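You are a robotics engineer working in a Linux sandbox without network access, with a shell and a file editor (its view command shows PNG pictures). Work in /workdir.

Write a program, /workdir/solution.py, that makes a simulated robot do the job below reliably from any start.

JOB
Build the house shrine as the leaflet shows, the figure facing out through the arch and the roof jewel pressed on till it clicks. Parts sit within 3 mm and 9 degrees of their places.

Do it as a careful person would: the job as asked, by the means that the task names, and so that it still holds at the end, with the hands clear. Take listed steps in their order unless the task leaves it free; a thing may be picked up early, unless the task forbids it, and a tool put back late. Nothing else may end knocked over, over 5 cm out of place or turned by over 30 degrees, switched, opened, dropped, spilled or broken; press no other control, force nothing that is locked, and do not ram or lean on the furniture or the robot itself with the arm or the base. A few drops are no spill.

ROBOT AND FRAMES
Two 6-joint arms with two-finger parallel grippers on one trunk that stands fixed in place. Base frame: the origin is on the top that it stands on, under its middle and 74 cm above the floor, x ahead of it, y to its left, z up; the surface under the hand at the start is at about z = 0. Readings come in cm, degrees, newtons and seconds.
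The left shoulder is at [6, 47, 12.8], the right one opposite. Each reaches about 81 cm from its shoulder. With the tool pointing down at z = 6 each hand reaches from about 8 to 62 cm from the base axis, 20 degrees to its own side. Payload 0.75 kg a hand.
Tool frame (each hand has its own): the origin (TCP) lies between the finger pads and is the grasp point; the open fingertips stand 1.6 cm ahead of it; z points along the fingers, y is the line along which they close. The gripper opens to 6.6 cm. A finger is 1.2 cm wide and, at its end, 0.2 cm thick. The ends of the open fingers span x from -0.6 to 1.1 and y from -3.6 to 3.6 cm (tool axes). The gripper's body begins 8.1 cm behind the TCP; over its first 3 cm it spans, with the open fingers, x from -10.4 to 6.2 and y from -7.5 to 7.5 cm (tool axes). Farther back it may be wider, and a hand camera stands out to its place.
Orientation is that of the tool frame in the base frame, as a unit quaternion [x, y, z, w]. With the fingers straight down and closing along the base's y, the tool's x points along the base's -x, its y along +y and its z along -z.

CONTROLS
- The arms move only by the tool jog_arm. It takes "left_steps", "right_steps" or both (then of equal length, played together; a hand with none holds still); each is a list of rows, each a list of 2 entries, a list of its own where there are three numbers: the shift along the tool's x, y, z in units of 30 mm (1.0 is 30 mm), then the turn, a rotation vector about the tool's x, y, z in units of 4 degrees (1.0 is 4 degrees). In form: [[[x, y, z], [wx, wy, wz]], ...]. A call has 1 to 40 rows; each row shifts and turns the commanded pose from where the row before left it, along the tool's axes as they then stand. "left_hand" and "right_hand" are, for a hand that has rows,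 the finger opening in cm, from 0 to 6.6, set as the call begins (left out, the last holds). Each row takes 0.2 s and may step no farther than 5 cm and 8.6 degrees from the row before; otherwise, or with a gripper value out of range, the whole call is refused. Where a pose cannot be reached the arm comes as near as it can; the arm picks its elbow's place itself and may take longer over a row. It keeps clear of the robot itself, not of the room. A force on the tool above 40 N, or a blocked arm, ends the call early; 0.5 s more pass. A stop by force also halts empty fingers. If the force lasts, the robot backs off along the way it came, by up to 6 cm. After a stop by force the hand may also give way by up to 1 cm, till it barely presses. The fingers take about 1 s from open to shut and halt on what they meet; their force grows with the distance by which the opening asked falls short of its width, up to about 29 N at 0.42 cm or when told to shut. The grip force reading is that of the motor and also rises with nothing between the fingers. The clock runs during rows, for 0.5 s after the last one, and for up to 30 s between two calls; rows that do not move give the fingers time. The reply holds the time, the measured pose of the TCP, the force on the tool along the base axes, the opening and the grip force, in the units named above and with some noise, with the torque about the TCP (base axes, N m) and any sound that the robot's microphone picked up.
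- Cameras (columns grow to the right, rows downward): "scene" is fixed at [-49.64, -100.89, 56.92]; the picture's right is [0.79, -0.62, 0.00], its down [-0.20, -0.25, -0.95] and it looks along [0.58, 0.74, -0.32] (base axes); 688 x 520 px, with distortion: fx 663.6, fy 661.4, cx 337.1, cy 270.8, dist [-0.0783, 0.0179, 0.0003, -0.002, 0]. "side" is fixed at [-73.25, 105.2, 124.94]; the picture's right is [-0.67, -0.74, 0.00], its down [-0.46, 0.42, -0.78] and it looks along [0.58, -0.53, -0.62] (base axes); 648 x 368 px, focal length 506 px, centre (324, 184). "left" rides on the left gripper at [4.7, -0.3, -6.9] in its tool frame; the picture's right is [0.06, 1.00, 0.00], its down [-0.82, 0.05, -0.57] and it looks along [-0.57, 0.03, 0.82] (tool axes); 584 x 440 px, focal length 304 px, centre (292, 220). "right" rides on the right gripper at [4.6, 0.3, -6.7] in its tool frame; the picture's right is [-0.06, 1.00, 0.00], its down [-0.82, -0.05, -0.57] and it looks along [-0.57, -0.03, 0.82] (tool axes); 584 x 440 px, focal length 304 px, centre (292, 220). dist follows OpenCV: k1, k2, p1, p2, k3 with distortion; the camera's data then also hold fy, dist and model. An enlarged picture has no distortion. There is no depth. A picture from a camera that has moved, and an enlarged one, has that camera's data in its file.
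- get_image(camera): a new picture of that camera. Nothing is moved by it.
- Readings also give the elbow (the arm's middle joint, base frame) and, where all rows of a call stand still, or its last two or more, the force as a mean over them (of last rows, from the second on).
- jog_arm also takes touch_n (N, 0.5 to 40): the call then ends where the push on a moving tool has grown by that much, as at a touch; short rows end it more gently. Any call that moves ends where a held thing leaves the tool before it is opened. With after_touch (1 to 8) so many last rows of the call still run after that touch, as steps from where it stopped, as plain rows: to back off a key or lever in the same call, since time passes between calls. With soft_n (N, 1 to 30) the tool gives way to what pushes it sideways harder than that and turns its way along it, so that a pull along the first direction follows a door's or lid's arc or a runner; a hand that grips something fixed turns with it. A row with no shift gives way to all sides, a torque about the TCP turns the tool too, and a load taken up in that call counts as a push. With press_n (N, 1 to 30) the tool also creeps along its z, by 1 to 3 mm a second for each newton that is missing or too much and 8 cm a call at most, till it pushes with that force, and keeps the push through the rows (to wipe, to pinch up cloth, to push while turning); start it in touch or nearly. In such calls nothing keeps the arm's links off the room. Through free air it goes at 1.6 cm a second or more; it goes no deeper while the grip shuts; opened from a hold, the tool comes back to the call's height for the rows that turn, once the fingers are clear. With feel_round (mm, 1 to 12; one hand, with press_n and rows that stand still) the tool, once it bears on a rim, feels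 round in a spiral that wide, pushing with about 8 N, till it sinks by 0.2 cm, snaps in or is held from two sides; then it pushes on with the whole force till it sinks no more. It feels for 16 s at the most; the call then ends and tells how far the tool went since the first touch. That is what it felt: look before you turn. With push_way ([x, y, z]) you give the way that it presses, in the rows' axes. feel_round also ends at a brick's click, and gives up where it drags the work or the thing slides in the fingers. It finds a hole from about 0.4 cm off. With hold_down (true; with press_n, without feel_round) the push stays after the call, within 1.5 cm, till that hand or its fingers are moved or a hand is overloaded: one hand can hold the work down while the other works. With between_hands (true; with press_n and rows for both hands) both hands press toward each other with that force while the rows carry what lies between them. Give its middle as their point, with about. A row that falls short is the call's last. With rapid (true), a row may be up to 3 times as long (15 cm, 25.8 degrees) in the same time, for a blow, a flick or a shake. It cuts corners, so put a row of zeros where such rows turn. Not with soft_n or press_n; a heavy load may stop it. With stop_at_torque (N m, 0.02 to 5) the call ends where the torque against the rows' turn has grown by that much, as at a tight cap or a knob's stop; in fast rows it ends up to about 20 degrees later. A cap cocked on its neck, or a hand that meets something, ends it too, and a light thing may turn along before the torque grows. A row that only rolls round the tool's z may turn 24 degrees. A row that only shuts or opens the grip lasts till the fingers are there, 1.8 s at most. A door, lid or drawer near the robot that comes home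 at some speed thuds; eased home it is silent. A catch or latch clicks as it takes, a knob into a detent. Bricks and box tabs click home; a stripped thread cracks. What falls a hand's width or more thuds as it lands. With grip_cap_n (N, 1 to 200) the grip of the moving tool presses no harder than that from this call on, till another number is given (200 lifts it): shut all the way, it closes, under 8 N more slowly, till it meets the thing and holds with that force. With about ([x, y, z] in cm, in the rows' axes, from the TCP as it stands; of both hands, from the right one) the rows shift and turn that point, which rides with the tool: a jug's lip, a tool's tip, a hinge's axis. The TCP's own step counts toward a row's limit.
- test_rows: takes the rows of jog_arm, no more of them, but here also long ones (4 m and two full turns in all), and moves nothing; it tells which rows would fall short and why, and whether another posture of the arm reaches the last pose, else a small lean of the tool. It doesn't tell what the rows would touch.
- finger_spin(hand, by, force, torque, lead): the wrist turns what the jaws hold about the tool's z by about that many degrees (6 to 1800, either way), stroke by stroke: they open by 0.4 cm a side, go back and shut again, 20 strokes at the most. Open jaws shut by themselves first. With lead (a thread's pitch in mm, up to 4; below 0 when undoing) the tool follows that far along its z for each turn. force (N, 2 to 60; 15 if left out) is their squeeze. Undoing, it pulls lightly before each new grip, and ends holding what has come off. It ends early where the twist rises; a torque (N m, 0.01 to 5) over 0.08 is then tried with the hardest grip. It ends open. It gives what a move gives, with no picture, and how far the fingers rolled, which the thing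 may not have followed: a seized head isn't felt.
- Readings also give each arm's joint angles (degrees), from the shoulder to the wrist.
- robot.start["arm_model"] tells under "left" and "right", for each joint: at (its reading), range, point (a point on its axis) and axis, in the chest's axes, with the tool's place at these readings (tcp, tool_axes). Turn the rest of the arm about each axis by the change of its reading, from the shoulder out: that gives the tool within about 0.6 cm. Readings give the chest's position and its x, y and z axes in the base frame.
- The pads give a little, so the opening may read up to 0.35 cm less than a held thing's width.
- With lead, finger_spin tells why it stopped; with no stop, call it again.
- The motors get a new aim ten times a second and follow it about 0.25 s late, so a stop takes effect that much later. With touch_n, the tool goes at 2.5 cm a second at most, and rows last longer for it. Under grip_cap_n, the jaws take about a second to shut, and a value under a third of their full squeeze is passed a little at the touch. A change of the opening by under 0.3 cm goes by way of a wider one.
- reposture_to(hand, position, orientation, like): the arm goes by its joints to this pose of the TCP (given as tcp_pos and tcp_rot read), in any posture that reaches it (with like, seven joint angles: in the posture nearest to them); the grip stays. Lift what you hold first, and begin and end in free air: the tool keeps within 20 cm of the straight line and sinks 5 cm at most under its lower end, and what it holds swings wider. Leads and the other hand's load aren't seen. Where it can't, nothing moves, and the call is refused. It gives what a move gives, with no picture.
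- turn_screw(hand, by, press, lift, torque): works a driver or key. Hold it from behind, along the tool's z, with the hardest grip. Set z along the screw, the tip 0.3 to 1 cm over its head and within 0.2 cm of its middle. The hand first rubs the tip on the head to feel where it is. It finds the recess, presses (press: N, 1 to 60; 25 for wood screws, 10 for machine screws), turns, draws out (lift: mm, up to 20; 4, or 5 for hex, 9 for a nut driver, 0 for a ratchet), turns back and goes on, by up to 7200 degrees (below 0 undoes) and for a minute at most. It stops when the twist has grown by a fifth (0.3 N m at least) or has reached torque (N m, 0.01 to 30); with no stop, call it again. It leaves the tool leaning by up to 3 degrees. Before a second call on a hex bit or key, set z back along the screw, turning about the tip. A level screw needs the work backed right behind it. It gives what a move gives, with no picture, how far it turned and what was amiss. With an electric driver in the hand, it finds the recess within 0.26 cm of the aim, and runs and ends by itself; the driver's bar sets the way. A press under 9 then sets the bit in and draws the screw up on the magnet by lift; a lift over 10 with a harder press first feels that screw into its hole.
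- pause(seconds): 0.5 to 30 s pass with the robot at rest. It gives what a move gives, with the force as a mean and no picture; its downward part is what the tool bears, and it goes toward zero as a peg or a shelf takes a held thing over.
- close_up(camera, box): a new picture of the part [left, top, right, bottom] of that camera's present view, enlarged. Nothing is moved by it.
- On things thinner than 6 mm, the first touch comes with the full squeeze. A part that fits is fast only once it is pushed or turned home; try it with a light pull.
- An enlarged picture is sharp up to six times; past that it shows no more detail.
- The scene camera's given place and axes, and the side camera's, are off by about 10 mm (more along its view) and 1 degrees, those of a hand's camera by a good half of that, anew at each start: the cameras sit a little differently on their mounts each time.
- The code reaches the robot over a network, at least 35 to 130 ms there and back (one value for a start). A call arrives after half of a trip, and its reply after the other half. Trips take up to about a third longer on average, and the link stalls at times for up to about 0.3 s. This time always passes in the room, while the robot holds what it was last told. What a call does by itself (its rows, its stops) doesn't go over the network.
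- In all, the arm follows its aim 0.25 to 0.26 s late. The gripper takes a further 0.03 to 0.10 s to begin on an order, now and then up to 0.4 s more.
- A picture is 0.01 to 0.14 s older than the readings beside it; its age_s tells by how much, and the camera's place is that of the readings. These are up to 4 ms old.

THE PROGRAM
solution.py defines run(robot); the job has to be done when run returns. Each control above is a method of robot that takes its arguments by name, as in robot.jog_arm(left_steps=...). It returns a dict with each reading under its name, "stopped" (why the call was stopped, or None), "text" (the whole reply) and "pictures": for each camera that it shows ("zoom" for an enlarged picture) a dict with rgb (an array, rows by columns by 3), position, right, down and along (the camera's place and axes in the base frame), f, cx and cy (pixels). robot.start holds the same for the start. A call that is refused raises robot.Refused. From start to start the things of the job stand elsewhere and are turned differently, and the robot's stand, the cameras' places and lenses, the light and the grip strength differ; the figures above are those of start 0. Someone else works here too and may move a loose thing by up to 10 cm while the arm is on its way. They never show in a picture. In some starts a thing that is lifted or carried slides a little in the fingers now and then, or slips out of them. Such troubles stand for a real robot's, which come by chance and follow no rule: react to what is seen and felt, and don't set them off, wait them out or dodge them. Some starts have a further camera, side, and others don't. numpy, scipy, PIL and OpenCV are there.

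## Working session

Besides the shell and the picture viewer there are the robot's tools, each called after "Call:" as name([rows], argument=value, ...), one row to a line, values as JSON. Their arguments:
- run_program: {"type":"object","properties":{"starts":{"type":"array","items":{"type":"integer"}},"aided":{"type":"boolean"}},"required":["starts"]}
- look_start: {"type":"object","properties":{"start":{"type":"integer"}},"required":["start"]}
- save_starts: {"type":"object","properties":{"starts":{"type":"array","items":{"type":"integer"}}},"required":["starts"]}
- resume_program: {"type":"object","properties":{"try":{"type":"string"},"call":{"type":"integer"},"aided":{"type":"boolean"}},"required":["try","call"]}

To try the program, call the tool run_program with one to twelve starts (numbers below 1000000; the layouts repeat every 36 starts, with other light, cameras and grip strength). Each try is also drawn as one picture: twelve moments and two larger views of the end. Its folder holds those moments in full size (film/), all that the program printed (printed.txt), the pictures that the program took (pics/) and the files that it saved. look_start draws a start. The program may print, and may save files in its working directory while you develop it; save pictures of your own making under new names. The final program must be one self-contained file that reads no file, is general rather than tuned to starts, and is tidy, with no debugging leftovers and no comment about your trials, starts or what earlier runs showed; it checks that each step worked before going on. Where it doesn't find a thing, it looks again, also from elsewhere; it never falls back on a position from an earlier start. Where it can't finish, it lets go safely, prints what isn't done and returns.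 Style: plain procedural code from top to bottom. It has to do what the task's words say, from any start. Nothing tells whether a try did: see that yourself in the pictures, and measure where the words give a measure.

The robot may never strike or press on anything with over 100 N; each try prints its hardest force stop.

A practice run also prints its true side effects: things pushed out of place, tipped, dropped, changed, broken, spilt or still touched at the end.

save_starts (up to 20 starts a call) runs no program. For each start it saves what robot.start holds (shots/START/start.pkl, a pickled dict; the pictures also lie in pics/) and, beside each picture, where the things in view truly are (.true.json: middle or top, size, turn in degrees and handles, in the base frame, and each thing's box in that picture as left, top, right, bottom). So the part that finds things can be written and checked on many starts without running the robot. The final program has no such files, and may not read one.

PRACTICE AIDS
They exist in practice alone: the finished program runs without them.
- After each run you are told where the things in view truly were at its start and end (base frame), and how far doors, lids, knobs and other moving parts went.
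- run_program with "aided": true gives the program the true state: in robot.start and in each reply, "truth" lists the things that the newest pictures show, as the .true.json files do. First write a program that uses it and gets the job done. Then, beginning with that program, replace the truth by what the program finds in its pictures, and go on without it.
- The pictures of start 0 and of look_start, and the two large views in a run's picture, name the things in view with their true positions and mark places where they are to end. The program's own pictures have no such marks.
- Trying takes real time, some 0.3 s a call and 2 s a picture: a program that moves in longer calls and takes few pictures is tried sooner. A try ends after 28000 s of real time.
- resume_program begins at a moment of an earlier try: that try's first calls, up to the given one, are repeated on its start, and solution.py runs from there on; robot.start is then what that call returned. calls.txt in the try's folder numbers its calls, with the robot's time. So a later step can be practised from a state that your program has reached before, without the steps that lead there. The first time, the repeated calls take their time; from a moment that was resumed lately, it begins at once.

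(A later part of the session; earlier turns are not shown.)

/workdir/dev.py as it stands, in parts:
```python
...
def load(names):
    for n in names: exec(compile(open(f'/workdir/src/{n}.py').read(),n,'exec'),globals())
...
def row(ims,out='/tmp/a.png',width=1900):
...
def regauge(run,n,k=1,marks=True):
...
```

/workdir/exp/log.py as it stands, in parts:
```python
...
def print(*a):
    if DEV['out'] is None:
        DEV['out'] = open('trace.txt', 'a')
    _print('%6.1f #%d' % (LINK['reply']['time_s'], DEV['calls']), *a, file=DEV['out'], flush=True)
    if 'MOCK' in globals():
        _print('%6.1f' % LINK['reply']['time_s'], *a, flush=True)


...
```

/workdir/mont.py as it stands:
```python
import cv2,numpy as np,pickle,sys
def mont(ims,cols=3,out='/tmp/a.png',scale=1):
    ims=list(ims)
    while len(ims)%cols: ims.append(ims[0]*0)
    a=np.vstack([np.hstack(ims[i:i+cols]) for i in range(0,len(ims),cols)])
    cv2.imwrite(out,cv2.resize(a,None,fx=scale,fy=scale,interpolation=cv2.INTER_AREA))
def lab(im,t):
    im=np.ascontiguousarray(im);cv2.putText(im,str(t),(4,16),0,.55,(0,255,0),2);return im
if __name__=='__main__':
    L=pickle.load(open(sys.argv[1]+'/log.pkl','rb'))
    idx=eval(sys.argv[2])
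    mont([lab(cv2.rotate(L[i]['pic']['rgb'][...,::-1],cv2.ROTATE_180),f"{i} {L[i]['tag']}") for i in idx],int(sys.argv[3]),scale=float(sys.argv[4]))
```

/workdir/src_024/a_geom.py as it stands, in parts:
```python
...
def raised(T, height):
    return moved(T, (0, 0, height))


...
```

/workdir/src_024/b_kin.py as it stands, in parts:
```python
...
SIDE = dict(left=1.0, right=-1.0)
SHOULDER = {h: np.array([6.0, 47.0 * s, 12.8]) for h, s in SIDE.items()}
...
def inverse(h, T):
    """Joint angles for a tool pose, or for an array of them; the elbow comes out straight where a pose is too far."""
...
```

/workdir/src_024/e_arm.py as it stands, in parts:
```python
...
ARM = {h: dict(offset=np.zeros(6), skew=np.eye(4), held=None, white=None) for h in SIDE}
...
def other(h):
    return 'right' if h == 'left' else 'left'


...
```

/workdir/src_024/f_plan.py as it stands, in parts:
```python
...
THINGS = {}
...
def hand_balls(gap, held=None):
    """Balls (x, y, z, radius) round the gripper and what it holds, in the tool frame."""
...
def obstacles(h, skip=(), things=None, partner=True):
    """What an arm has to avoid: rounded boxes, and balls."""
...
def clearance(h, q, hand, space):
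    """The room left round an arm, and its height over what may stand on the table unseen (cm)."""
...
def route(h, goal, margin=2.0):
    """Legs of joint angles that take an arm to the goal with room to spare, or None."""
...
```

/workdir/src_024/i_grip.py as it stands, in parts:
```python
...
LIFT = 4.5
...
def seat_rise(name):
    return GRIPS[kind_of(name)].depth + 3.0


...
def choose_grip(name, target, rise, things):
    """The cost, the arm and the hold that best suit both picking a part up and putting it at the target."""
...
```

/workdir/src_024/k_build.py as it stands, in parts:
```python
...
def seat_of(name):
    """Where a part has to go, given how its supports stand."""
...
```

```bash
cd /workdir && sed -n '/===== halo/,$p' runs/024_start23/trace.txt | grep -v "sink\|poise\|CHECKP\|>> " | cut -c1-200 | sed 's/ sd \[.*//; s/  */ /g'; sed -n '/===== ceiling/,/===== jewel/p' runs/024_start13/trace.txt | grep -v "poise\|CHECKP\|>> " | cut -c1-200 | sed 's/ sd \[.*//; s/  */ /g'
```

```text
 360.5 #111 ===== halo
 363.6 #112 no free way for the right arm
 380.0 #116 examined base [22.5 -4.99 0.01] 110.3 2 share 0.95 suits 0.70
 389.0 #119 sight 16 halo right True share 0.63 suits 0.64 [ 0. -0.07 -0.05 0.03 -0.01 0.09]
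 399.5 #125 grasped halo right gap 0.37 32.5 tilt 0
 414.4 #130 gauge 17 halo ++ OK 0.84 [0.85 0.82] moved [ 0.02 0.09 -0.07 0.09 -0.18 -0.23] off [-0.06 -0.09 3.35 -0.38 -0.02 -0.29]
 429.1 #138 gauge 18 halo +++ OK 0.91 [0.89 0.94 0.85] moved [-0.01 -0.01 -0.07 0.05 0.15 -0.02] off [-0.1 0.08 1.79 0.8 0.77 0.11]
 443.0 #146 gauge 19 halo ++ OK 0.82 [0.86 0.73] moved [-0.13 0.05 0.07 0.07 0.63 0.18] off [-0.02 -0.11 0.03 -0.42 -0.14 -0.14]
 450.2 #151 gauge 20 halo ++ OK 0.95 [0.95 0.97] moved [-0.02 -0.04 -0.01 -0.4 -0.12 0.8 ] off [-0.02 -0.04 -0.01 -0.4 -0.12 0.8 ]
 450.2 #151 ===== lotus
 464.2 #155 sight 21 lotus right True share 0.83 suits 0.71 [ 0.03 0.03 -0.02 -0.02 0.05 -0.33]
 474.4 #161 grasped lotus right gap 4.27 32.9 tilt 12
 492.9 #166 gauge 22 lotus ++ OK 0.88 [0.95 0.83] moved [ 0.01 0.04 -0.05 -0.44 0.16 -0.86] off [-0.1 -1.16 3.32 -0.97 0.4 -1. ]
 516.4 #174 gauge 23 lotus +++ OK 0.87 [0.91 0.94 0.81] moved [ 0. 0. -0.04 -0.14 -0.05 -0.12] off [-0.1 0.19 1.69 1.16 0.98 0.13]
 533.7 #181 gauge 24 lotus ++ OK 0.85 [0.95 0.81] moved [-0.01 0.04 0. 1.36 0.1 0.01] off [ 0.01 0.02 0.03 0.26 -0.87 -0.26]
 540.8 #186 gauge 25 lotus ++ OK 0.87 [0.94 0.8 ] moved [ 0.01 -0. 0.01 0.27 0.1 0.05] off [ 0.01 -0. 0.01 0.27 0.1 0.05]
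 540.8 #186 ===== figure
 556.2 #190 sight 26 figure right True share 0.78 suits 0.58 [ 0.03 -0.27 -0.03 0.1 0.02 0.63]
 564.9 #195 grasped figure right gap 2.92 32.7 tilt 36
 578.2 #200 gauge 27 figure ++ OK 0.81 [0.79 0.84] moved [-0.05 0.17 0.21 0.45 0.22 -1.62] off [-0.03 -0.94 3.17 -0.33 0.7 -1.67]
 596.3 #209 gauge 28 figure +++ OK 0.71 [0.68 0.67 0.88] moved [-0.01 -0.03 0.02 -0.33 0.01 0. ] off [-0.14 -0.05 2.01 -0.24 1.94 -0.15]
 613.1 #217 gauge 29 figure ++ LOW 0.31 [0.31 0. ] moved [-0.01 -0.1 -0.02 1.88 -0.03 0.12] off [ 0.09 -0.3 0.03 0.74 -3.26 0.8 ]
 620.2 #222 gauge 30 figure ++ OK 0.73 [0.67 1. ] moved [ 0.01 -0.04 -0.01 0.16 0.7 -0.14] off [-0. -0.02 -0. 0.16 0.7 -0.14]
 620.2 #222 ===== bowl
 633.4 #226 sight 31 bowl right False share 0.81 suits 0.14 [-0.06 -0.07 -0.15 -0.01 0.1 0. ]
 648.5 #232 bowl peak 0.59 [ 53.5 -20.5] 648.5 3
 658.3 #236 examined bowl [ 53.42 -20.21 -0.11] 0.0 2 share 0.87 suits 0.42
 664.8 #239 sight 33 bowl right False share 0.85 suits 0.18 [ 0.05 0. -0.12 -0.01 0.08 0. ]
 674.4 #243 bowl peak 0.61 [ 53. -20.] 674.4 2
 683.6 #247 examined bowl [ 53.39 -20.08 -0.11] 0.0 2 share 0.86 suits 0.30
 692.6 #250 sight 35 bowl right False share 0.84 suits 0.18 [ 0.06 -0.13 -0.11 -0.01 0.09 0. ]
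 708.6 #256 bowl peak 0.65 [ 53.5 -20.5] 708.6 3
 718.8 #260 examined bowl [ 53.44 -20.22 -0.12] -0.0 2 share 0.90 suits 0.34
 725.6 #263 sight 37 bowl right True share 0.85 suits 0.24 [ 0.03 -0.01 -0.13 -0.01 0.08 -0. ]
 735.5 #269 grasped bowl right gap 3.83 32.3 tilt 12
 747.1 #274 gauge 38 bowl ++ OK 0.95 [0.98 0.92] moved [0.01 0.02 0.25 0.34 0.21 0.07] off [-0.05 -0.29 3.91 -1.07 0.61 -0. ]
 763.9 #283 gauge 39 bowl +++ OK 0.87 [0.98 0.78 0.82] moved [-0.02 0.02 0.01 -0.02 -0.07 -0.06] off [-0.08 0.12 1.59 1.31 1.04 0. ]
 777.0 #291 gauge 40 bowl ++ OK 0.77 [0.77 0.77] moved [-0.11 0.09 0.01 2.31 2.11 -0.07] off [ 0.04 -0.09 0.08 0.11 0.21 -0. ]
 783.4 #296 gauge 41 bowl ++ OK 0.90 [0.99 0.83] moved [ 0.03 -0.06 0.09 0.36 -0.09 0. ] off [ 0.03 -0.06 0.09 0.36 -0.09 -0. ]
 783.4 #296 ===== candlestick 1
 795.1 #300 sight 42 candlestick 1 right True share 0.95 suits 0.68 [ 0.07 0.05 0.02 -0.1 -0.06 0. ]
 805.1 #306 grasped candlestick 1 right gap 0.83 32.6 tilt 0
 822.0 #312 gauge 43 candlestick 1 ++ OK 0.85 [0.9 0.77] moved [-0.08 0.06 0.04 0.12 0.56 -0.17] off [-0. 0.02 3.44 -0.22 0.31 0. ]
 835.5 #320 gauge 44 candlestick 1 +++ OK 0.87 [0.9 0.92 0.78] moved [ 0.08 -0.03 0.06 0.06 -0. 0.04] off [-0.02 0.09 1.55 0.68 0.45 -0. ]
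 847.0 #327 gauge 45 candlestick 1 ++ OK 0.81 [0.96 0.6 ] moved [-0.22 0.06 -0.03 0.67 1.71 -0.06] off [-0.01 -0.06 0.09 -0.48 0.75 0. ]
 853.2 #332 gauge 46 candlestick 1 ++ OK 0.93 [0.92 0.96] moved [ 0.06 -0.02 0.09 0.17 -0.09 -0. ] off [ 0.06 -0.02 0.09 0.17 -0.09 -0. ]
 853.2 #332 ===== candlestick 2
 865.6 #336 sight 47 candlestick 2 right True share 0.97 suits 0.58 [ 0.05 -0.03 -0.01 -0.02 0.13 0.01]
 875.4 #342 grasped candlestick 2 right gap 0.86 33.2 tilt 12
 889.4 #347 gauge 48 candlestick 2 ++ OK 0.91 [0.98 0.83] moved [ 0.07 -0.03 -0. -0.17 0.26 -0.07] off [-0.12 -0.2 3.18 -0.83 0.79 0. ]
 905.4 #355 gauge 49 candlestick 2 +++ OK 0.89 [0.98 0.91 0.78] moved [-0.01 0.01 0.02 -0.01 -0.07 0.05] off [-0.09 0.17 1.44 0.77 0.58 -0. ]
 917.1 #362 gauge 50 candlestick 2 ++ OK 0.89 [0.89 0.89] moved [-0.19 0.14 -0.02 1.68 1.79 0.03] off [ 0.08 -0.01 0.1 0.51 0.51 0. ]
 923.6 #367 gauge 51 candlestick 2 ++ OK 0.95 [0.93 0.96] moved [ 0.07 -0.02 0.11 0.06 0.1 -0. ] off [ 0.07 -0.02 0.11 0.06 0.1 -0. ]
 923.6 #367 ===== lid
 934.8 #371 sight 52 lid right True share 0.91 suits 0.82 [ 0.02 0.1 -0.02 -0.02 0.01 0. ]
 944.6 #377 grasped lid right gap 1.13 32.9 tilt 0
 960.3 #382 gauge 53 lid ++ OK 0.92 [0.94 0.9 ] moved [ 0.03 0.02 0.09 0.29 0.06 -0.05] off [ 0.01 -0.04 3.38 -0.14 0.02 -0. ]
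 979.4 #390 gauge 54 lid +++ OK 0.95 [0.93 0.93 0.97] moved [ 0.01 -0.01 0.03 0.14 -0.01 -0.02] off [-0.07 0.07 1.38 0.62 0.39 0. ]
 992.7 #397 gauge 55 lid ++ OK 0.96 [0.96 0.96] moved [-0.06 0.04 -0.03 0.41 0.01 -0.03] off [ 0.03 -0.07 -0.05 -0.48 -0.71 -0. ]
1000.1 #402 gauge 56 lid ++ OK 0.91 [0.95 0.87] moved [-0.01 -0.03 -0.01 -0.35 -0.34 -0. ] off [ 0.02 -0.07 -0.02 -0.35 -0.34 0. ]
 760.2 #293 ===== ceiling
 777.2 #297 sight 38 ceiling left True share 1.00 suits 0.84 [ 0.16 0.14 0.04 -0.08 -0.22 0.12]
 780.5 #299 sink 1.70: 1.83 [ 0.02 0.07 -0.78 2.13 -0.05] fz 1.8
 782.1 #300 sink 0.60: 0.61 [ 0.01 0. -0.21 0.56 0.1 ] fz 1.2
 783.8 #301 sink 0.01: -0.03 [ 0.01 -0.04 0. -0.34 0.07] fz 1.7
 785.8 #302 grasped ceiling left gap 2.93 32.8 tilt 24
 785.8 #303 !! stopped in row 7 (left hand): the held thing left the tool; the commanded pose is now the measured one ["left joints allow a turn about the tool's z of: [300.0, -50.0]", 'stopped in 
 788.0 #303 the left arm was stopped: stopped in row 7 (left hand): the held thing left the tool; the commanded pose is now the measured one
 801.2 #308 examined base [22.4 -4.81 -0.02] -75.1 2 share 0.94 suits 0.59
 820.1 #314 ceiling peak 1.05 [37. 21.5] 820.1 3
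 832.2 #318 examined ceiling [37.09 21.62 0.04] 71.4 2 share 0.89 suits 0.51
 847.4 #322 sight 41 ceiling left True share 1.00 suits 0.87 [ 0.08 0.12 0.02 -0.07 -0.19 0.18]
 854.4 #327 sink 1.70: 1.94 [ 0.16 0.29 -0.21 2.13 -0.07] fz 2.9
 856.1 #328 sink 0.60: 0.74 [ 0.02 0.05 -0.21 0.86 0.11] fz 2.0
 857.8 #329 sink 0.14: 0.19 [-0.06 -0.05 0.02 0.3 0.28] fz 0.7
 859.4 #330 sink -0.10: -0.11 [-0.11 -0.06 0.23 -0.01 0.25] fz 7.8
 861.5 #331 grasped ceiling left gap 2.93 33.5 tilt 24
 863.5 #333 !! stopped in row 9 (left hand): the held thing left the tool; the commanded pose is now the measured one ["left joints allow a turn about the tool's z of: [290.0, -60.0]", 'stopped in 
 866.1 #333 the left arm was stopped: stopped in row 9 (left hand): the held thing left the tool; the commanded pose is now the measured one
 877.1 #338 examined base [22.35 -4.76 0.02] -74.8 2 share 0.93 suits 0.61
 890.5 #342 ceiling peak 1.03 [39. 19.5] 890.5 2
 900.5 #346 examined ceiling [39.07 19.48 0.02] 68.8 2 share 0.99 suits 0.64
 913.2 #350 sight 44 ceiling left True share 1.00 suits 0.87 [ 0.1 0.14 0.03 -0.08 -0.12 0.14]
 916.5 #352 sink 1.70: 1.96 [ 0.1 0.24 -0.11 1.83 0.3 ] fz 1.4
 918.2 #353 sink 0.60: 0.58 [-0.01 0.11 -0.03 0.6 -0.28] fz 1.4
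 919.9 #354 sink -0.02: 0.02 [ 0.16 0.03 -0.04 -0.42 -0.09] fz 1.4
 921.9 #355 grasped ceiling left gap 2.93 32.7 tilt 24
 935.3 #360 gauge 45 ceiling +- OK 0.85 [0.99 0.72] moved [-0.25 0.15 -0.11 -0.07 -0.3 0. ] off [-0.14 0.23 3.12 0.61 -0.1 0.53]
 939.9 #362 sink 2.00: 1.76 [-0.05 0.02 0.55 0.01 -0.2 ] fz 1.2
 941.8 #363 sink 2.00: 2.05 [-0.03 -0.02 -0.03 -0.08 0.09] fz 1.4
 943.6 #364 sink 2.00: 2.29 [ 0.03 0.04 0.07 -0.18 -0.06] fz 1.6
 950.5 #368 gauge 46 ceiling ++- OK 0.88 [1. 0.98 0.66] moved [-0.02 0. 0. 0.03 -0.15 0.08] off [-0.05 -0.07 2.13 0.02 -0.22 0.04]
 954.8 #369 sink 1.70: 2.11 [ 0.18 0.04 0.26 -0.77 0.11] fz 1.2
 957.7 #370 sink 0.65: 0.62 [-0.11 -0.05 -0.15 -0.27 -0.28] fz 0.6
 959.4 #371 sink 0.22: 0.33 [-0.02 -0.05 -0.09 -0.54 -0.33] fz 0.6
 961.0 #372 sink -0.07: 0.07 [-0.07 -0.06 -0.09 -0.54 -0.32] fz 2.3
 962.7 #373 sink -0.30: 0.00 [ 0.19 -0.02 0.08 -1.56 -0.25] fz 8.7
 964.5 #374 sink -0.45: -0.01 [ 0.17 -0.03 -0.04 -1.82 -0.25] fz 9.3
 964.5 #376 gauge 47 ceiling +- OK 0.91 [0.99 0.83] moved [-0.1 -0.04 0.01 -0.1 1.75 0.08] off [ 0. -0.11 0. -0.13 -0.07 -0.24]
 971.2 #381 gauge 48 ceiling +- OK 0.99 [0.99] moved [-0.06 -0.04 -0.02 0.05 0.09 -0.28] off [-0.01 -0.02 -0.02 0.05 0.09 -0.26]
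 971.2 #381 ===== roof
 985.7 #385 sight 49 roof left True share 0.84 suits 0.45 [ 0.07 0.1 0.09 0.08 -0.02 0.29]
 989.0 #387 sink 1.70: 1.75 [ 0.13 0.08 -1.94 0.72 0.09] fz 1.7
 990.6 #388 sink 0.60: 0.82 [ 0.06 0.15 -0.64 0.38 0.51] fz 1.6
 992.3 #389 sink 0.22: 0.19 [ 0.01 0.02 -0.35 0.25 -0.04] fz 0.8
 993.9 #390 sink -0.10: -0.37 [-0.09 -0.16 -0.13 0.14 -0.16] fz 0.3
 996.0 #391 grasped roof left gap 3.34 33.3 tilt 24
1012.3 #397 gauge 50 roof +- OK 0.70 [0.71 0.7 ] moved [ 0.03 0.11 0.08 -0.29 0.12 -0.05] off [-0.17 0.17 3.25 0.6 1.21 0.16]
1019.1 #400 sink 2.40: 2.37 [ 0.06 0.02 0.68 -0.2 -0.08] fz -0.1
1021.0 #401 sink 2.40: 2.86 [ 0.02 -0.05 0.15 -0.04 -0.21] fz -0.3
1022.9 #402 sink 2.40: 2.33 [-0.12 -0.02 -0.06 0.25 -0.16] fz -0.1
1034.3 #407 gauge 51 roof ++- OK 0.73 [0.71 0.81 0.7 ] moved [-0.12 0.01 -0.06 0.07 0.22 0.03] off [-0.25 -0.09 1.97 -0.01 0.73 -0.16]
1039.7 #408 sink 2.10: 2.06 [ 0.01 -0.14 0.06 0.12 0.21] fz -0.7
1042.6 #409 sink 1.05: 0.94 [ 0.06 -0.05 -0.18 0.16 -0.14] fz -0.1
1044.3 #410 sink 0.54: 0.47 [ 0. -0.04 -0.25 0.25 -0.14] fz -0.7
1046.0 #411 sink 0.07: 0.01 [ 0.1 0.02 -0.11 0.07 -0.09] fz 0.8
1047.6 #412 sink -0.30: 0.01 [ 0.15 0.02 -0.14 -0.09 -0.1 ] fz 8.2
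1049.3 #413 sink -0.45: 0.00 [ 0.16 0.02 -0.14 -0.26 -0.17] fz 9.7
1049.3 #415 gauge 52 roof +- OK 0.72 [0.8 0.67] moved [-0.07 -0.02 -0.02 0.05 0.6 0.01] off [ 0.09 0.01 -0.01 -0.09 0.33 -0.16]
1056.9 #420 gauge 53 roof +- OK 0.82 [0.82] moved [ 0. -0.01 0.02 0.03 0.2 -0.04] off [ 0. -0.01 0.02 0.03 0.2 -0.04]
1056.9 #420 ===== jewel
```

```bash
cd /workdir && grep "held thing" runs/024_start13/trace.txt | head -1 | cut -c1-700; cat runs/024_start13/printed.txt | head; ls runs/024_start13 | head -30; sed -n '301,305p;331,335p' runs/024_start13/calls.txt | cut -c1-300; cat > t.py <<'EOF'
from dev import *
ims=[]
for run,n in (('024_start23',31),('024_start13',38),('024_start13',41),('024_start13',44),('024_start23',29)):
    R,T,i=regauge(run,n,1);ims+=i
row(ims,width=1780)
EOF
python t.py
```

```text
 785.8 #303    !! stopped in row 7 (left hand): the held thing left the tool; the commanded pose is now the measured one ["left joints allow a turn about the tool's z of: [300.0, -50.0]", 'stopped in row 7 (left hand): the held thing left the tool; the commanded pose is now the measured one']
     ~~~~~~~^^^^^^
  File "solution.py", line 1716, in seat_of
    return THINGS['base'] @ moved(seat, np.mean(found - meant, axis=0)) @ flat(0, 0, 0, turn)
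           ~~~~~~^^^^^^^^
KeyError: 'base'

built 6  po. po. po. po. ce. ro. je 1620.5 cpu 412
calls.txt
film
film.png
pics
printed.txt
rec
solution.py
state_ceiling.pkl
state_post1.pkl
state_post2.pkl
state_post3.pkl
state_post4.pkl
state_roof.pkl
state_site.pkl
state_survey.pkl
trace.txt
301 783.8 s jog_arm
302 785.8 s jog_arm
303 788.0 s jog_arm
304 790.0 s jog_arm
305 793.2 s jog_arm
331 861.5 s jog_arm
332 863.5 s jog_arm
333 866.1 s jog_arm
334 868.2 s jog_arm
335 871.4 s jog_arm
```

View /tmp/a.png

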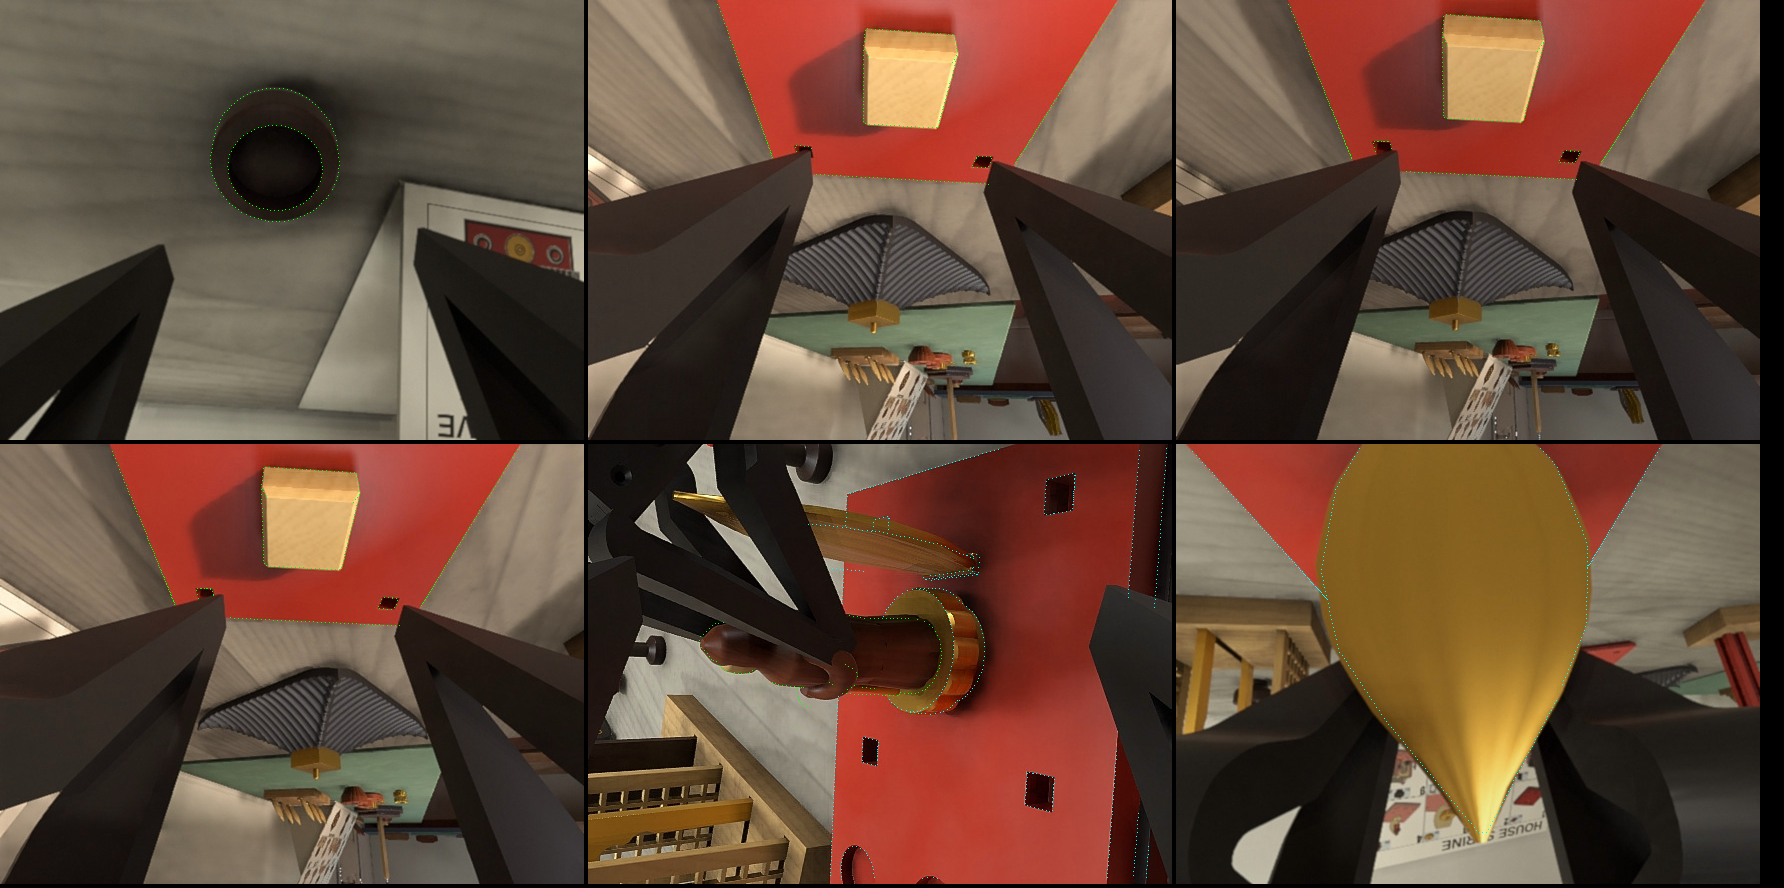

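```bash
cd /workdir && for s in 5 16 7 13; do echo == $s; grep -A1 "grasped" runs/024_start$s/trace.txt | grep -v "^--" | grep "gauge\|grasped" | sed 's/ off \[.*//; s/  */ /g' | paste -sd' ' | sed 's/ [0-9.]* #[0-9]* grasped/\n/g' | cut -c1-150; done; grep -h "no free\|False\|LOW\|FAILED\|no grip\|out of reach" runs/024_start{5,16,7,13,2,23}/trace.txt | cut -c1-150; sed -n '/^ 3[0-9][0-9]/p' runs/024_start23/trace.txt | cut -c1-160 | tail -22 | head -16
```

```text
== 5

 jewel right gap 2.1 32.6 tilt 0 
 base right gap 0.95 32.8 tilt 12 
 post 1 left gap 1.73 33.0 tilt 25  431.5 #150 gauge 18 post 1 ++ OK 0.85 [0.89 0.82] moved [-0. 0. 0.15 0.17 -0.92 -0.29] 
 post 2 left gap 1.72 33.3 tilt 12  499.1 #186 gauge 23 post 2 ++ OK 0.88 [0.92 0.84] moved [-0.05 0.06 0.23 0.27 -0.18 0.26] 
 post 3 left gap 1.72 32.7 tilt 24  572.7 #224 gauge 28 post 3 ++ OK 0.84 [0.91 0.8 ] moved [ 0.14 -0.03 -0.46 -0.1 -1.01 0.01] 
 post 4 left gap 1.72 32.7 tilt 12  638.6 #259 gauge 33 post 4 ++ OK 0.87 [0.94 0.82] moved [ 0.04 0.08 0.06 0.41 -0.35 -0.08] 
 plain right gap 0.37 32.7 tilt 1  710.1 #295 gauge 38 plain ++ OK 0.80 [0.85 0.74] moved [ 0.05 -0.06 0.03 0.7 -0.01 0.09] 
 lattice 1 right gap 0.39 32.7 tilt 1  801.7 #348 gauge 46 lattice 1 ++ OK 0.76 [0.88 0.64] moved [ 0.08 -0.02 -0.26 0.32 0.27 -0.22] 
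 lattice 2 right gap 0.37 32.9 tilt 12  892.4 #401 gauge 54 lattice 2 ++ OK 0.72 [0.79 0.62] moved [0.07 0.07 0.2 0.65 0.32 0.2 ] 
 arch right gap 0.39 33.1 tilt 18  996.9 #461 gauge 63 arch ++ OK 0.83 [0.9 0.77] moved [ 0.18 0.01 -0.3 0.05 -1.23 -0.03]
== 16

 base right gap 0.96 32.8 tilt 1 
 post 1 left gap 1.73 32.5 tilt 36  398.2 #129 gauge 17 post 1 +- OK 0.95 [0.94 0.95] moved [-0.16 -0.32 0.02 -0.23 0.33 0.16] 
 post 2 left gap 1.68 32.8 tilt 36  470.6 #167 gauge 22 post 2 ++ OK 0.91 [0.94 0.88] moved [-0.13 -0.27 0.13 -0.79 0.49 0.2 ] 
 post 3 left gap 1.72 33.1 tilt 13  545.2 #205 gauge 27 post 3 ++ OK 0.92 [0.95 0.89] moved [-0.06 -0.2 0.18 -0.38 0.15 0.18] 
 post 4 left gap 1.7 32.7 tilt 12  613.1 #241 gauge 32 post 4 ++ OK 0.86 [0.86 0.86] moved [-0.08 -0.03 0.05 -0.02 0.13 0.64] 
 plain right gap 0.38 32.9 tilt 1  688.2 #278 gauge 37 plain ++ OK 0.72 [0.81 0.6 ] moved [ 0.26 0.01 0.08 0.44 -0.56 -0.04] 
 lattice 1 right gap 0.39 33.0 tilt 12  783.4 #331 gauge 45 lattice 1 ++ OK 0.65 [0.65 0.64] moved [ 0.19 0. -0.29 -0.36 0.38 -0.22] 
 lattice 2 right gap 0.39 33.4 tilt 0  876.1 #382 gauge 53 lattice 2 ++ OK 0.67 [0.82 0.55] moved [ 0.2 0.02 0.01 0.26 0.29 -0.12] 
 arch right gap 0.41 32.5 tilt 18  985.4 #440 gauge 62 arch ++ OK 0.79 [0.8 0.78] moved [-0.56 -0.11 -0.13 -0.09 3.76 0.01]
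== 7

 base right gap 0.97 33.4 tilt 0 
 post 1 left gap 1.71 33.2 tilt 13  480.1 #149 gauge 19 post 1 ++ OK 0.88 [0.97 0.84] moved [-0.1 -0.08 0.05 -0.2 0.61 -0.33] 
 post 2 left gap 1.72 32.8 tilt 24  550.6 #184 gauge 24 post 2 ++ OK 0.92 [0.98 0.87] moved [-0. -0.04 0.09 0.5 0.17 -0.02] 
 post 3 left gap 1.72 33.4 tilt 0  631.0 #221 gauge 29 post 3 ++ OK 0.94 [0.95 0.93] moved [-0.11 0.11 -0.06 0.23 -0.03 -0.2 ] 
 post 4 left gap 1.7 33.3 tilt 24  712.9 #260 gauge 34 post 4 ++ OK 0.82 [0.87 0.76] moved [-0.01 0. -0.06 0.56 -0.25 -0.27] 
 ceiling left gap 2.92 33.1 tilt 24  786.2 #298 gauge 39 ceiling +- OK 0.96 [1. 0.92] moved [-0.04 -0.04 -0.09 -0.03 0.18 0.14] 
 roof left gap 3.37 33.3 tilt 24  863.6 #335 gauge 44 roof +- OK 0.75 [0.74 0.76] moved [ 0.07 0. -0.2 0.29 0.42 -0.08] 
 jewel left gap 2.11 33.2 tilt 24  940.6 #372 gauge 49 jewel ++ OK 0.67 [0.51 0.79] moved [ 0.08 -0.03 -0.14 -0.37 0.72 0.04]
== 13

 lotus right gap 4.28 32.6 tilt 1 
 base right gap 0.98 32.7 tilt 18 
 post 1 left gap 1.72 32.8 tilt 12  483.5 #158 gauge 19 post 1 ++ OK 0.83 [0.72 0.89] moved [-0.23 0.15 -0.06 0.02 0.38 0.1 ] 
 post 2 left gap 1.75 32.9 tilt 24  558.6 #193 gauge 24 post 2 +- OK 0.72 [0.71 0.72] moved [ 0.31 0.04 -0.13 -0.28 -0.36 0.06] 
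 post 3 left gap 1.73 33.1 tilt 1  641.9 #231 gauge 29 post 3 ++ OK 0.94 [0.99 0.9 ] moved [ 0.25 0.06 0.31 -0.53 -0.64 -0. ] 
 post 4 left gap 1.69 33.3 tilt 25  715.5 #267 gauge 34 post 4 ++ OK 0.86 [0.94 0.78] moved [-0.49 0.16 0.07 0.11 1.21 0.18] 
 ceiling left gap 2.93 32.8 tilt 24 
 ceiling left gap 2.93 33.5 tilt 24 
 ceiling left gap 2.93 32.7 tilt 24  935.3 #360 gauge 45 ceiling +- OK 0.85 [0.99 0.72] moved [-0.25 0.15 -0.11 -0.07 -0.3 0. ] 
 roof left gap 3.34 33.3 tilt 24 1012.3 #397 gauge 50 roof +- OK 0.70 [0.71 0.7 ] moved [ 0.03 0.11 0.08 -0.29 0.12 -0.05]
 jewel right gap 2.11 32.5 tilt 12 1103.2 #439 gauge 55 jewel ++ OK 0.63 [0.69 0.57] moved [-0.03 -0.25 -0. 0.27 -0.94 -0.08]
 361.9 #107   sight 14 base right False share 0.05 suits 0.01 [ 0.21  0.14 -0.   -0.   -0.   -0.18]
1030.7 #417   >> insert False
 364.9 #124   sight 15 base left False share 0.13 suits 0.08 [-0.43 -0.26  0.02 -0.02  0.02 -0.09]
 363.6 #112 no free way for the right arm
 613.1 #217   gauge 29 figure ++ LOW 0.31 [0.31 0.  ] moved [-0.01 -0.1  -0.02  1.88 -0.03  0.12] off [ 0.09 -0.3   0.03  0.74 -3.26  0.8 ] sd [0.27 0
 633.4 #226   sight 31 bowl right False share 0.81 suits 0.14 [-0.06 -0.07 -0.15 -0.01  0.1   0.  ]
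 664.8 #239   sight 33 bowl right False share 0.85 suits 0.18 [ 0.05  0.   -0.12 -0.01  0.08  0.  ]
 692.6 #250   sight 35 bowl right False share 0.84 suits 0.18 [ 0.06 -0.13 -0.11 -0.01  0.09  0.  ]
 301.2 #93   examined jewel [ 48.72 -26.89  -0.09] -0.0 2 share 0.95 suits 0.58
 301.2 #93 CHECKPOINT survey cpu 97
 301.2 #93 site [28.22 -0.35] 99 -> [22. -5.] 111 []
 332.5 #98   sight 13 base right True share 0.96 suits 0.83 [ 0.03 -0.03 -0.01 -0.09  0.1   0.08]
 334.2 #99   poise 1 [-0.12 -0.12  2.7   0.59  2.15 -0.05] q [ 67.  35.  69.  -1.  78. -32.]
 335.9 #100     sink 1.70: 1.68 [-0.11 -0.14  0.26  1.68 -0.02] fz 1.5
 337.6 #101     sink 0.60: 0.64 [ 0.04 -0.02  0.35  0.37  0.01] fz 1.1
 339.2 #102     sink 0.04: 0.03 [-0.01 -0.03  0.18  0.05  0.08] fz 1.5
 341.2 #103   grasped base right gap 0.99 33.9 tilt 0
 360.5 #111   examined base [22.59 -4.97  0.06] 110.3 2 share 0.95 suits 0.57
 360.5 #111 CHECKPOINT site cpu 111
 360.5 #111 ===== halo
 363.6 #112 no free way for the right arm
 380.0 #116   examined base [22.5  -4.99  0.01] 110.3 2 share 0.95 suits 0.70
 389.0 #119   sight 16 halo right True share 0.63 suits 0.64 [ 0.   -0.07 -0.05  0.03 -0.01  0.09]
 390.7 #120   poise 1 [ 0.15  0.04  2.68  2.72 -0.53 -0.03] q [ 25.   6. 101.   1.  76.  21.]
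```

```bash
cd /workdir && cat >> dev.py <<'EOF'
def state_of(run,tag):
    S=pickle.load(open(f'/workdir/runs/{run}/state_{tag}.pkl','rb'))
    for h in SIDE: ARM[h].update(S['ARM'][h]); SHOULDER[h][:]=S['SHOULDER'][h]
    for k in ('THINGS','STORED','ROOM','SEEN','LOST'): globals()[k].clear(); globals()[k].update(S[k])
    return S
EOF
cat > t.py <<'EOF'
from dev import *
import time
state_of('024_start23','site')
c,h,hold=choose_grip('halo',seat_of('halo'),seat_rise('halo'),THINGS);print(c,h)
ARM[h]['gap']=2.2
goal=inverse(h,raised(THINGS['halo']@hold,LIFT));print(ARM[h]['q'],goal,ARM[other(h)]['q'])
sp=obstacles(h);hb=hand_balls(2.2)
print(clearance(h,ARM[h]['q'],hb,sp),clearance(h,goal,hb,sp),ARM[h]['tool'][:3,3])
for i in range(8):
    t=time.time();r=route(h,goal);print(None if r is None else len(r),round(time.time()-t,2))
EOF
python t.py; cat mock.py
```

```text
0.5741711356150193 right
[135.37  30.73  79.79 -54.21 117.16 -18.23] [ 25.8    3.24 100.6   -0.12  76.5   21.54] [ 40.57 -27.59 106.23   0.17 100.67   5.44]
[ 7.3  11.23] [ 1.71 11.72] [ -9.74 -11.05  18.55]
2 1.7
None 4.51
3 0.66
3 0.8
2 0.7
None 3.8
3 1.15
None 5.73
"""kinematic stand-in for the robot: python mock.py LAYOUT [exp]"""
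import sys,time,types,numpy as np,cv2
import layouts as W
from layouts import *
rng=np.random.default_rng(5)
class Mock:
    class Refused(Exception): pass
    def __init__(s,n):
        layout(n);s.T={k:T.copy() for k,T in THINGS.items()};s.t=0;s.calls=0;s.pics=0;s.cpu=0
        for k in s.T:
            if k!='leaflet': s.T[k]=flat(*s.T[k][:2,3],0,yaw_of(s.T[k]))
        for o,parts in STORED0.items():
            for k,P in parts.items(): s.T[k]=s.T[o]@P
        s.a={}
        for h in SIDE:
            T=pose((33,12*SIDE[h],23),aim(0));q=inverse(h,T)
            s.a[h]=dict(q=q,cmd=T,gap=6.6,held=None,off=rng.normal(size=6)*(.4,.5,.5,1.5,2,2),mount=nudge(MOUNT0[h],rng.normal(size=6)*(.2,.2,.4,.005,.005,.005)))
        s.worst={}
        s.start=dict(s.reply(),pictures={h:s.picture(h) for h in SIDE})
    def tool(s,h): return forward(h,s.a[h]['q']+s.a[h]['off'])
    def reply(s,stopped=None,text=''):
        r=dict(stopped=stopped,text=text,time_s=round(s.t,1))
        for h,a in s.a.items():
            T=forward(h,a['q']);r.update({h+'_tcp_pos':np.round(T[:3,3],2).tolist(),h+'_tcp_rot':np.round(Rotation.from_matrix(T[:3,:3]).as_quat(),3).tolist(),h+'_finger_gap':a['gap'],h+'_gripper_force':0,h+'_ft_force':[0,0,0]})
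        return r
    def seat(s,name,P):
        L=inv(s.T['base'])@P
        return min([S for n,S in SEATS.items() if kind_of(n)==kind_of(name)],key=lambda S:norm((S-L)[:2,3]),default=pose((0,0,99)))
    def floor(s,name,P):
        if name=='base': return 0
        L=inv(s.T['base'])@P
        if abs(L[0,3])>7.5 or abs(L[1,3])>9.8: return 0
        S=s.seat(name,P);d=GRIPS[kind_of(name)].depth
        if norm(L[:2,3]-S[:2,3])>1.5: return 0
        off=(L-S)[:2,3]
        if name in PANELS: off=np.array([max(abs((inv(S)@L@pose((x,0,0)))[1,3]) for x in (-3.8,3.8))*2,(inv(S)@L)[0,3]*.7])
        return S[2,3] if norm(off)<.15 or P[2,3]<S[2,3]+d-.15 else S[2,3]+d
    def jog_arm(s,**k):
        t0=time.process_time();s.calls+=1;text=''
        for h,a in s.a.items():
            rows=k.get(h+'_steps')
            if not rows: continue
            assert len(rows)<=40
            if h+'_hand' in k:
                g=k[h+'_hand'];T=s.tool(h)
                if g==0 and not a['held']:
                    a['gap']=0.
                    for n,P in s.T.items():
                        G=GRIPS.get(kind_of(n))
                        if G:
                            p=apply(inv(P)@T,PINCH)-(0,2.7*(n=='base'),G.tip)
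                            if norm(p)<1.0:
                                print('   [mock] grasp',n,np.round(p,2));y=apply(inv(T)@P,(0,2.7*(n=='base'),G.tip))[1]
                                a['held']=(n,pose((0,-y,0))@inv(T)@P);a['gap']=G.width-.1
                elif g>0:
                    if a['held']:
                        n=a['held'][0];P=s.T[n];a['held']=None;S=s.T['base']@s.seat(n,P)
                        if norm(P[:3,3]-S[:3,3])<2:
                            print('   [mock] release',n,np.round(between(S,nearest_turn(n,P,S))*DEG,2));s.T[n]=flat(*S[:3,3],yaw_of(P))
                        else: print('   [mock] put down',n,np.round(P[:3,3],2));s.T[n]=level(P)
                    a['gap']=g
            for sh,tu in rows:
                if norm(sh)*3>5 or norm(tu)*4>8.6: raise s.Refused(f'row too long {sh} {tu}')
                a['cmd']=a['cmd']@pose(np.array(sh)*3,from_vec(np.radians(np.array(tu)*4)))
                c=inverse(h,a['cmd'])
                if norm(between(forward(h,c),a['cmd']))>.05: print('   [mock] UNREACHABLE');a['cmd']=forward(h,c)
                band=np.array([.2,.6,.5,.2,.3,.15])*(1+.12*rng.normal(size=6))
                a['q']=c+np.clip(a['q']-c,-band,band);s.t+=.2
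                if a['held']:
                    n,I=a['held'];P=s.tool(h)@I;f=s.floor(n,P)
                    if n=='jewel' and f>15 and P[2,3]<f-1: text='sound: a click'
                    if P[2,3]<f: a['q']=inverse(h,raised(s.tool(h),f-P[2,3]))-a['off']
                    s.T[n]=s.tool(h)@I
                o=other(h);ARM[o].update(q=s.a[o]['q']+s.a[o]['off'],gap=s.a[o]['gap'],held=s.a[o]['held'])
                c=clearance(h,a['q']+a['off'],hand_balls(a['gap']),obstacles(h,[a['held'][0]] if a['held'] else [],s.T))[0]
                if c<-.05 and s.worst.get(s.calls,0)>c:
                    s.worst[s.calls]=c;f,l=arm_balls(h,a['q']+a['off'],hand_balls(a['gap']));B=np.r_[f,l[7:]]
                    print('   [mock] near',round(c,2),np.round(s.tool(h)[:3,3],1),[(n,int(np.argmin(d)),len(f),round(d.min(),1)) for n in s.T for d in [box_distance(B[:,:3],obstacles(h,things={n:s.T[n]},partner=False))-B[:,3]] if d.min()<0],round(ball_distance(B,obstacles(h)['balls']),1))
            if s.calls in s.worst: print('   [mock] COLLISION',h,s.calls,round(s.worst[s.calls],2),np.round(s.tool(h)[:3,3],1))
        s.t+=.6;s.cpu+=time.process_time()-t0
        return s.reply(text=text)
    def picture(s,h,box=None):
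        t0=time.process_time();s.pics+=1
        f,c=304.,np.array([292.,220.])
        if box is not None:
            k=584/(box[2]-box[0]);f*=k;c=(c-box[:2])*k
        v=dict(T=s.tool(h)@s.a[h]['mount'],f=f,c=c)
        d=rays(v,np.stack(np.meshgrid(np.arange(584)+.5,np.arange(440)+.5),-1)).astype(np.float32)
        depth=np.full((440,584),1e3,np.float32);img=np.zeros((440,584,3),np.float32)+COLOURS['table']
        for model,T in [(SHAPES[kind_of(n)],T) for n,T in s.T.items()]+[(fingers(a['gap']),s.tool(g)) for g,a in s.a.items()]:
            eye=apply(inv(T),v['T'][:3,3])
            for piece in model:
                P=apply(T,piece['points'])
                if ((P-v['T'][:3,3])@v['T'][:3,2]).max()<.5: continue
                uv=project(v,P);(x0,y0),(x1,y1)=np.clip([uv.min(0),uv.max(0)+1],0,(584,440)).astype(int)
                if x1<=x0 or y1<=y0: continue
                N=piece['planes'][:,:3]@T[:3,:3].T;rate=d[y0:y1,x0:x1]@N.T.astype(np.float32)
                t=np.float32(-(piece['planes'][:,:3]@eye+piece['planes'][:,3]))/np.where(abs(rate)<1e-9,1e-9,rate)
                en=np.where(rate<0,t,-1e9);first=en.max(2)
                hit=(first<np.where(rate>=0,t,1e9).min(2))&(first>0)&(first<depth[y0:y1,x0:x1])
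                depth[y0:y1,x0:x1][hit]=first[hit]
                img[y0:y1,x0:x1][hit]=np.outer(.85+.2*N[en.argmax(2)[hit]]@np.array([.5,.3,.8]),COLOURS[piece['stuff']])
        img=np.clip(cv2.GaussianBlur(img,(0,0),.8)+rng.normal(size=img.shape)*2,0,255).astype(np.uint8)
        R=forward(h,s.a[h]['q'])@MOUNT0[h];s.cpu+=time.process_time()-t0
        return dict(rgb=img,position=R[:3,3],right=R[:3,0],down=R[:3,1],along=R[:3,2],f=f,cx=c[0],cy=c[1])
    def get_image(s,camera): s.calls+=1;return dict(s.reply(),pictures={camera:s.picture(camera)})
    def close_up(s,camera,box): s.calls+=1;return dict(s.reply(),pictures={'zoom':s.picture(camera,np.array(box))})
if __name__=='__main__':
    n=int(sys.argv[1]);M=Mock(n);G={'MOCK':M}
    for f in sorted(glob.glob('/workdir/src/*.py'))+sys.argv[2:]: exec(compile(open(f).read(),f,'exec'),G)
    os.makedirs(f'/tmp/mock_start{n}',exist_ok=True);os.chdir(f'/tmp/mock_start{n}')
    try: G['run'](M)
    finally: print('sim',M.t,'calls',M.calls,'pics',M.pics,'cpu',time.process_time()-M.cpu,'mock cpu',M.cpu)
```

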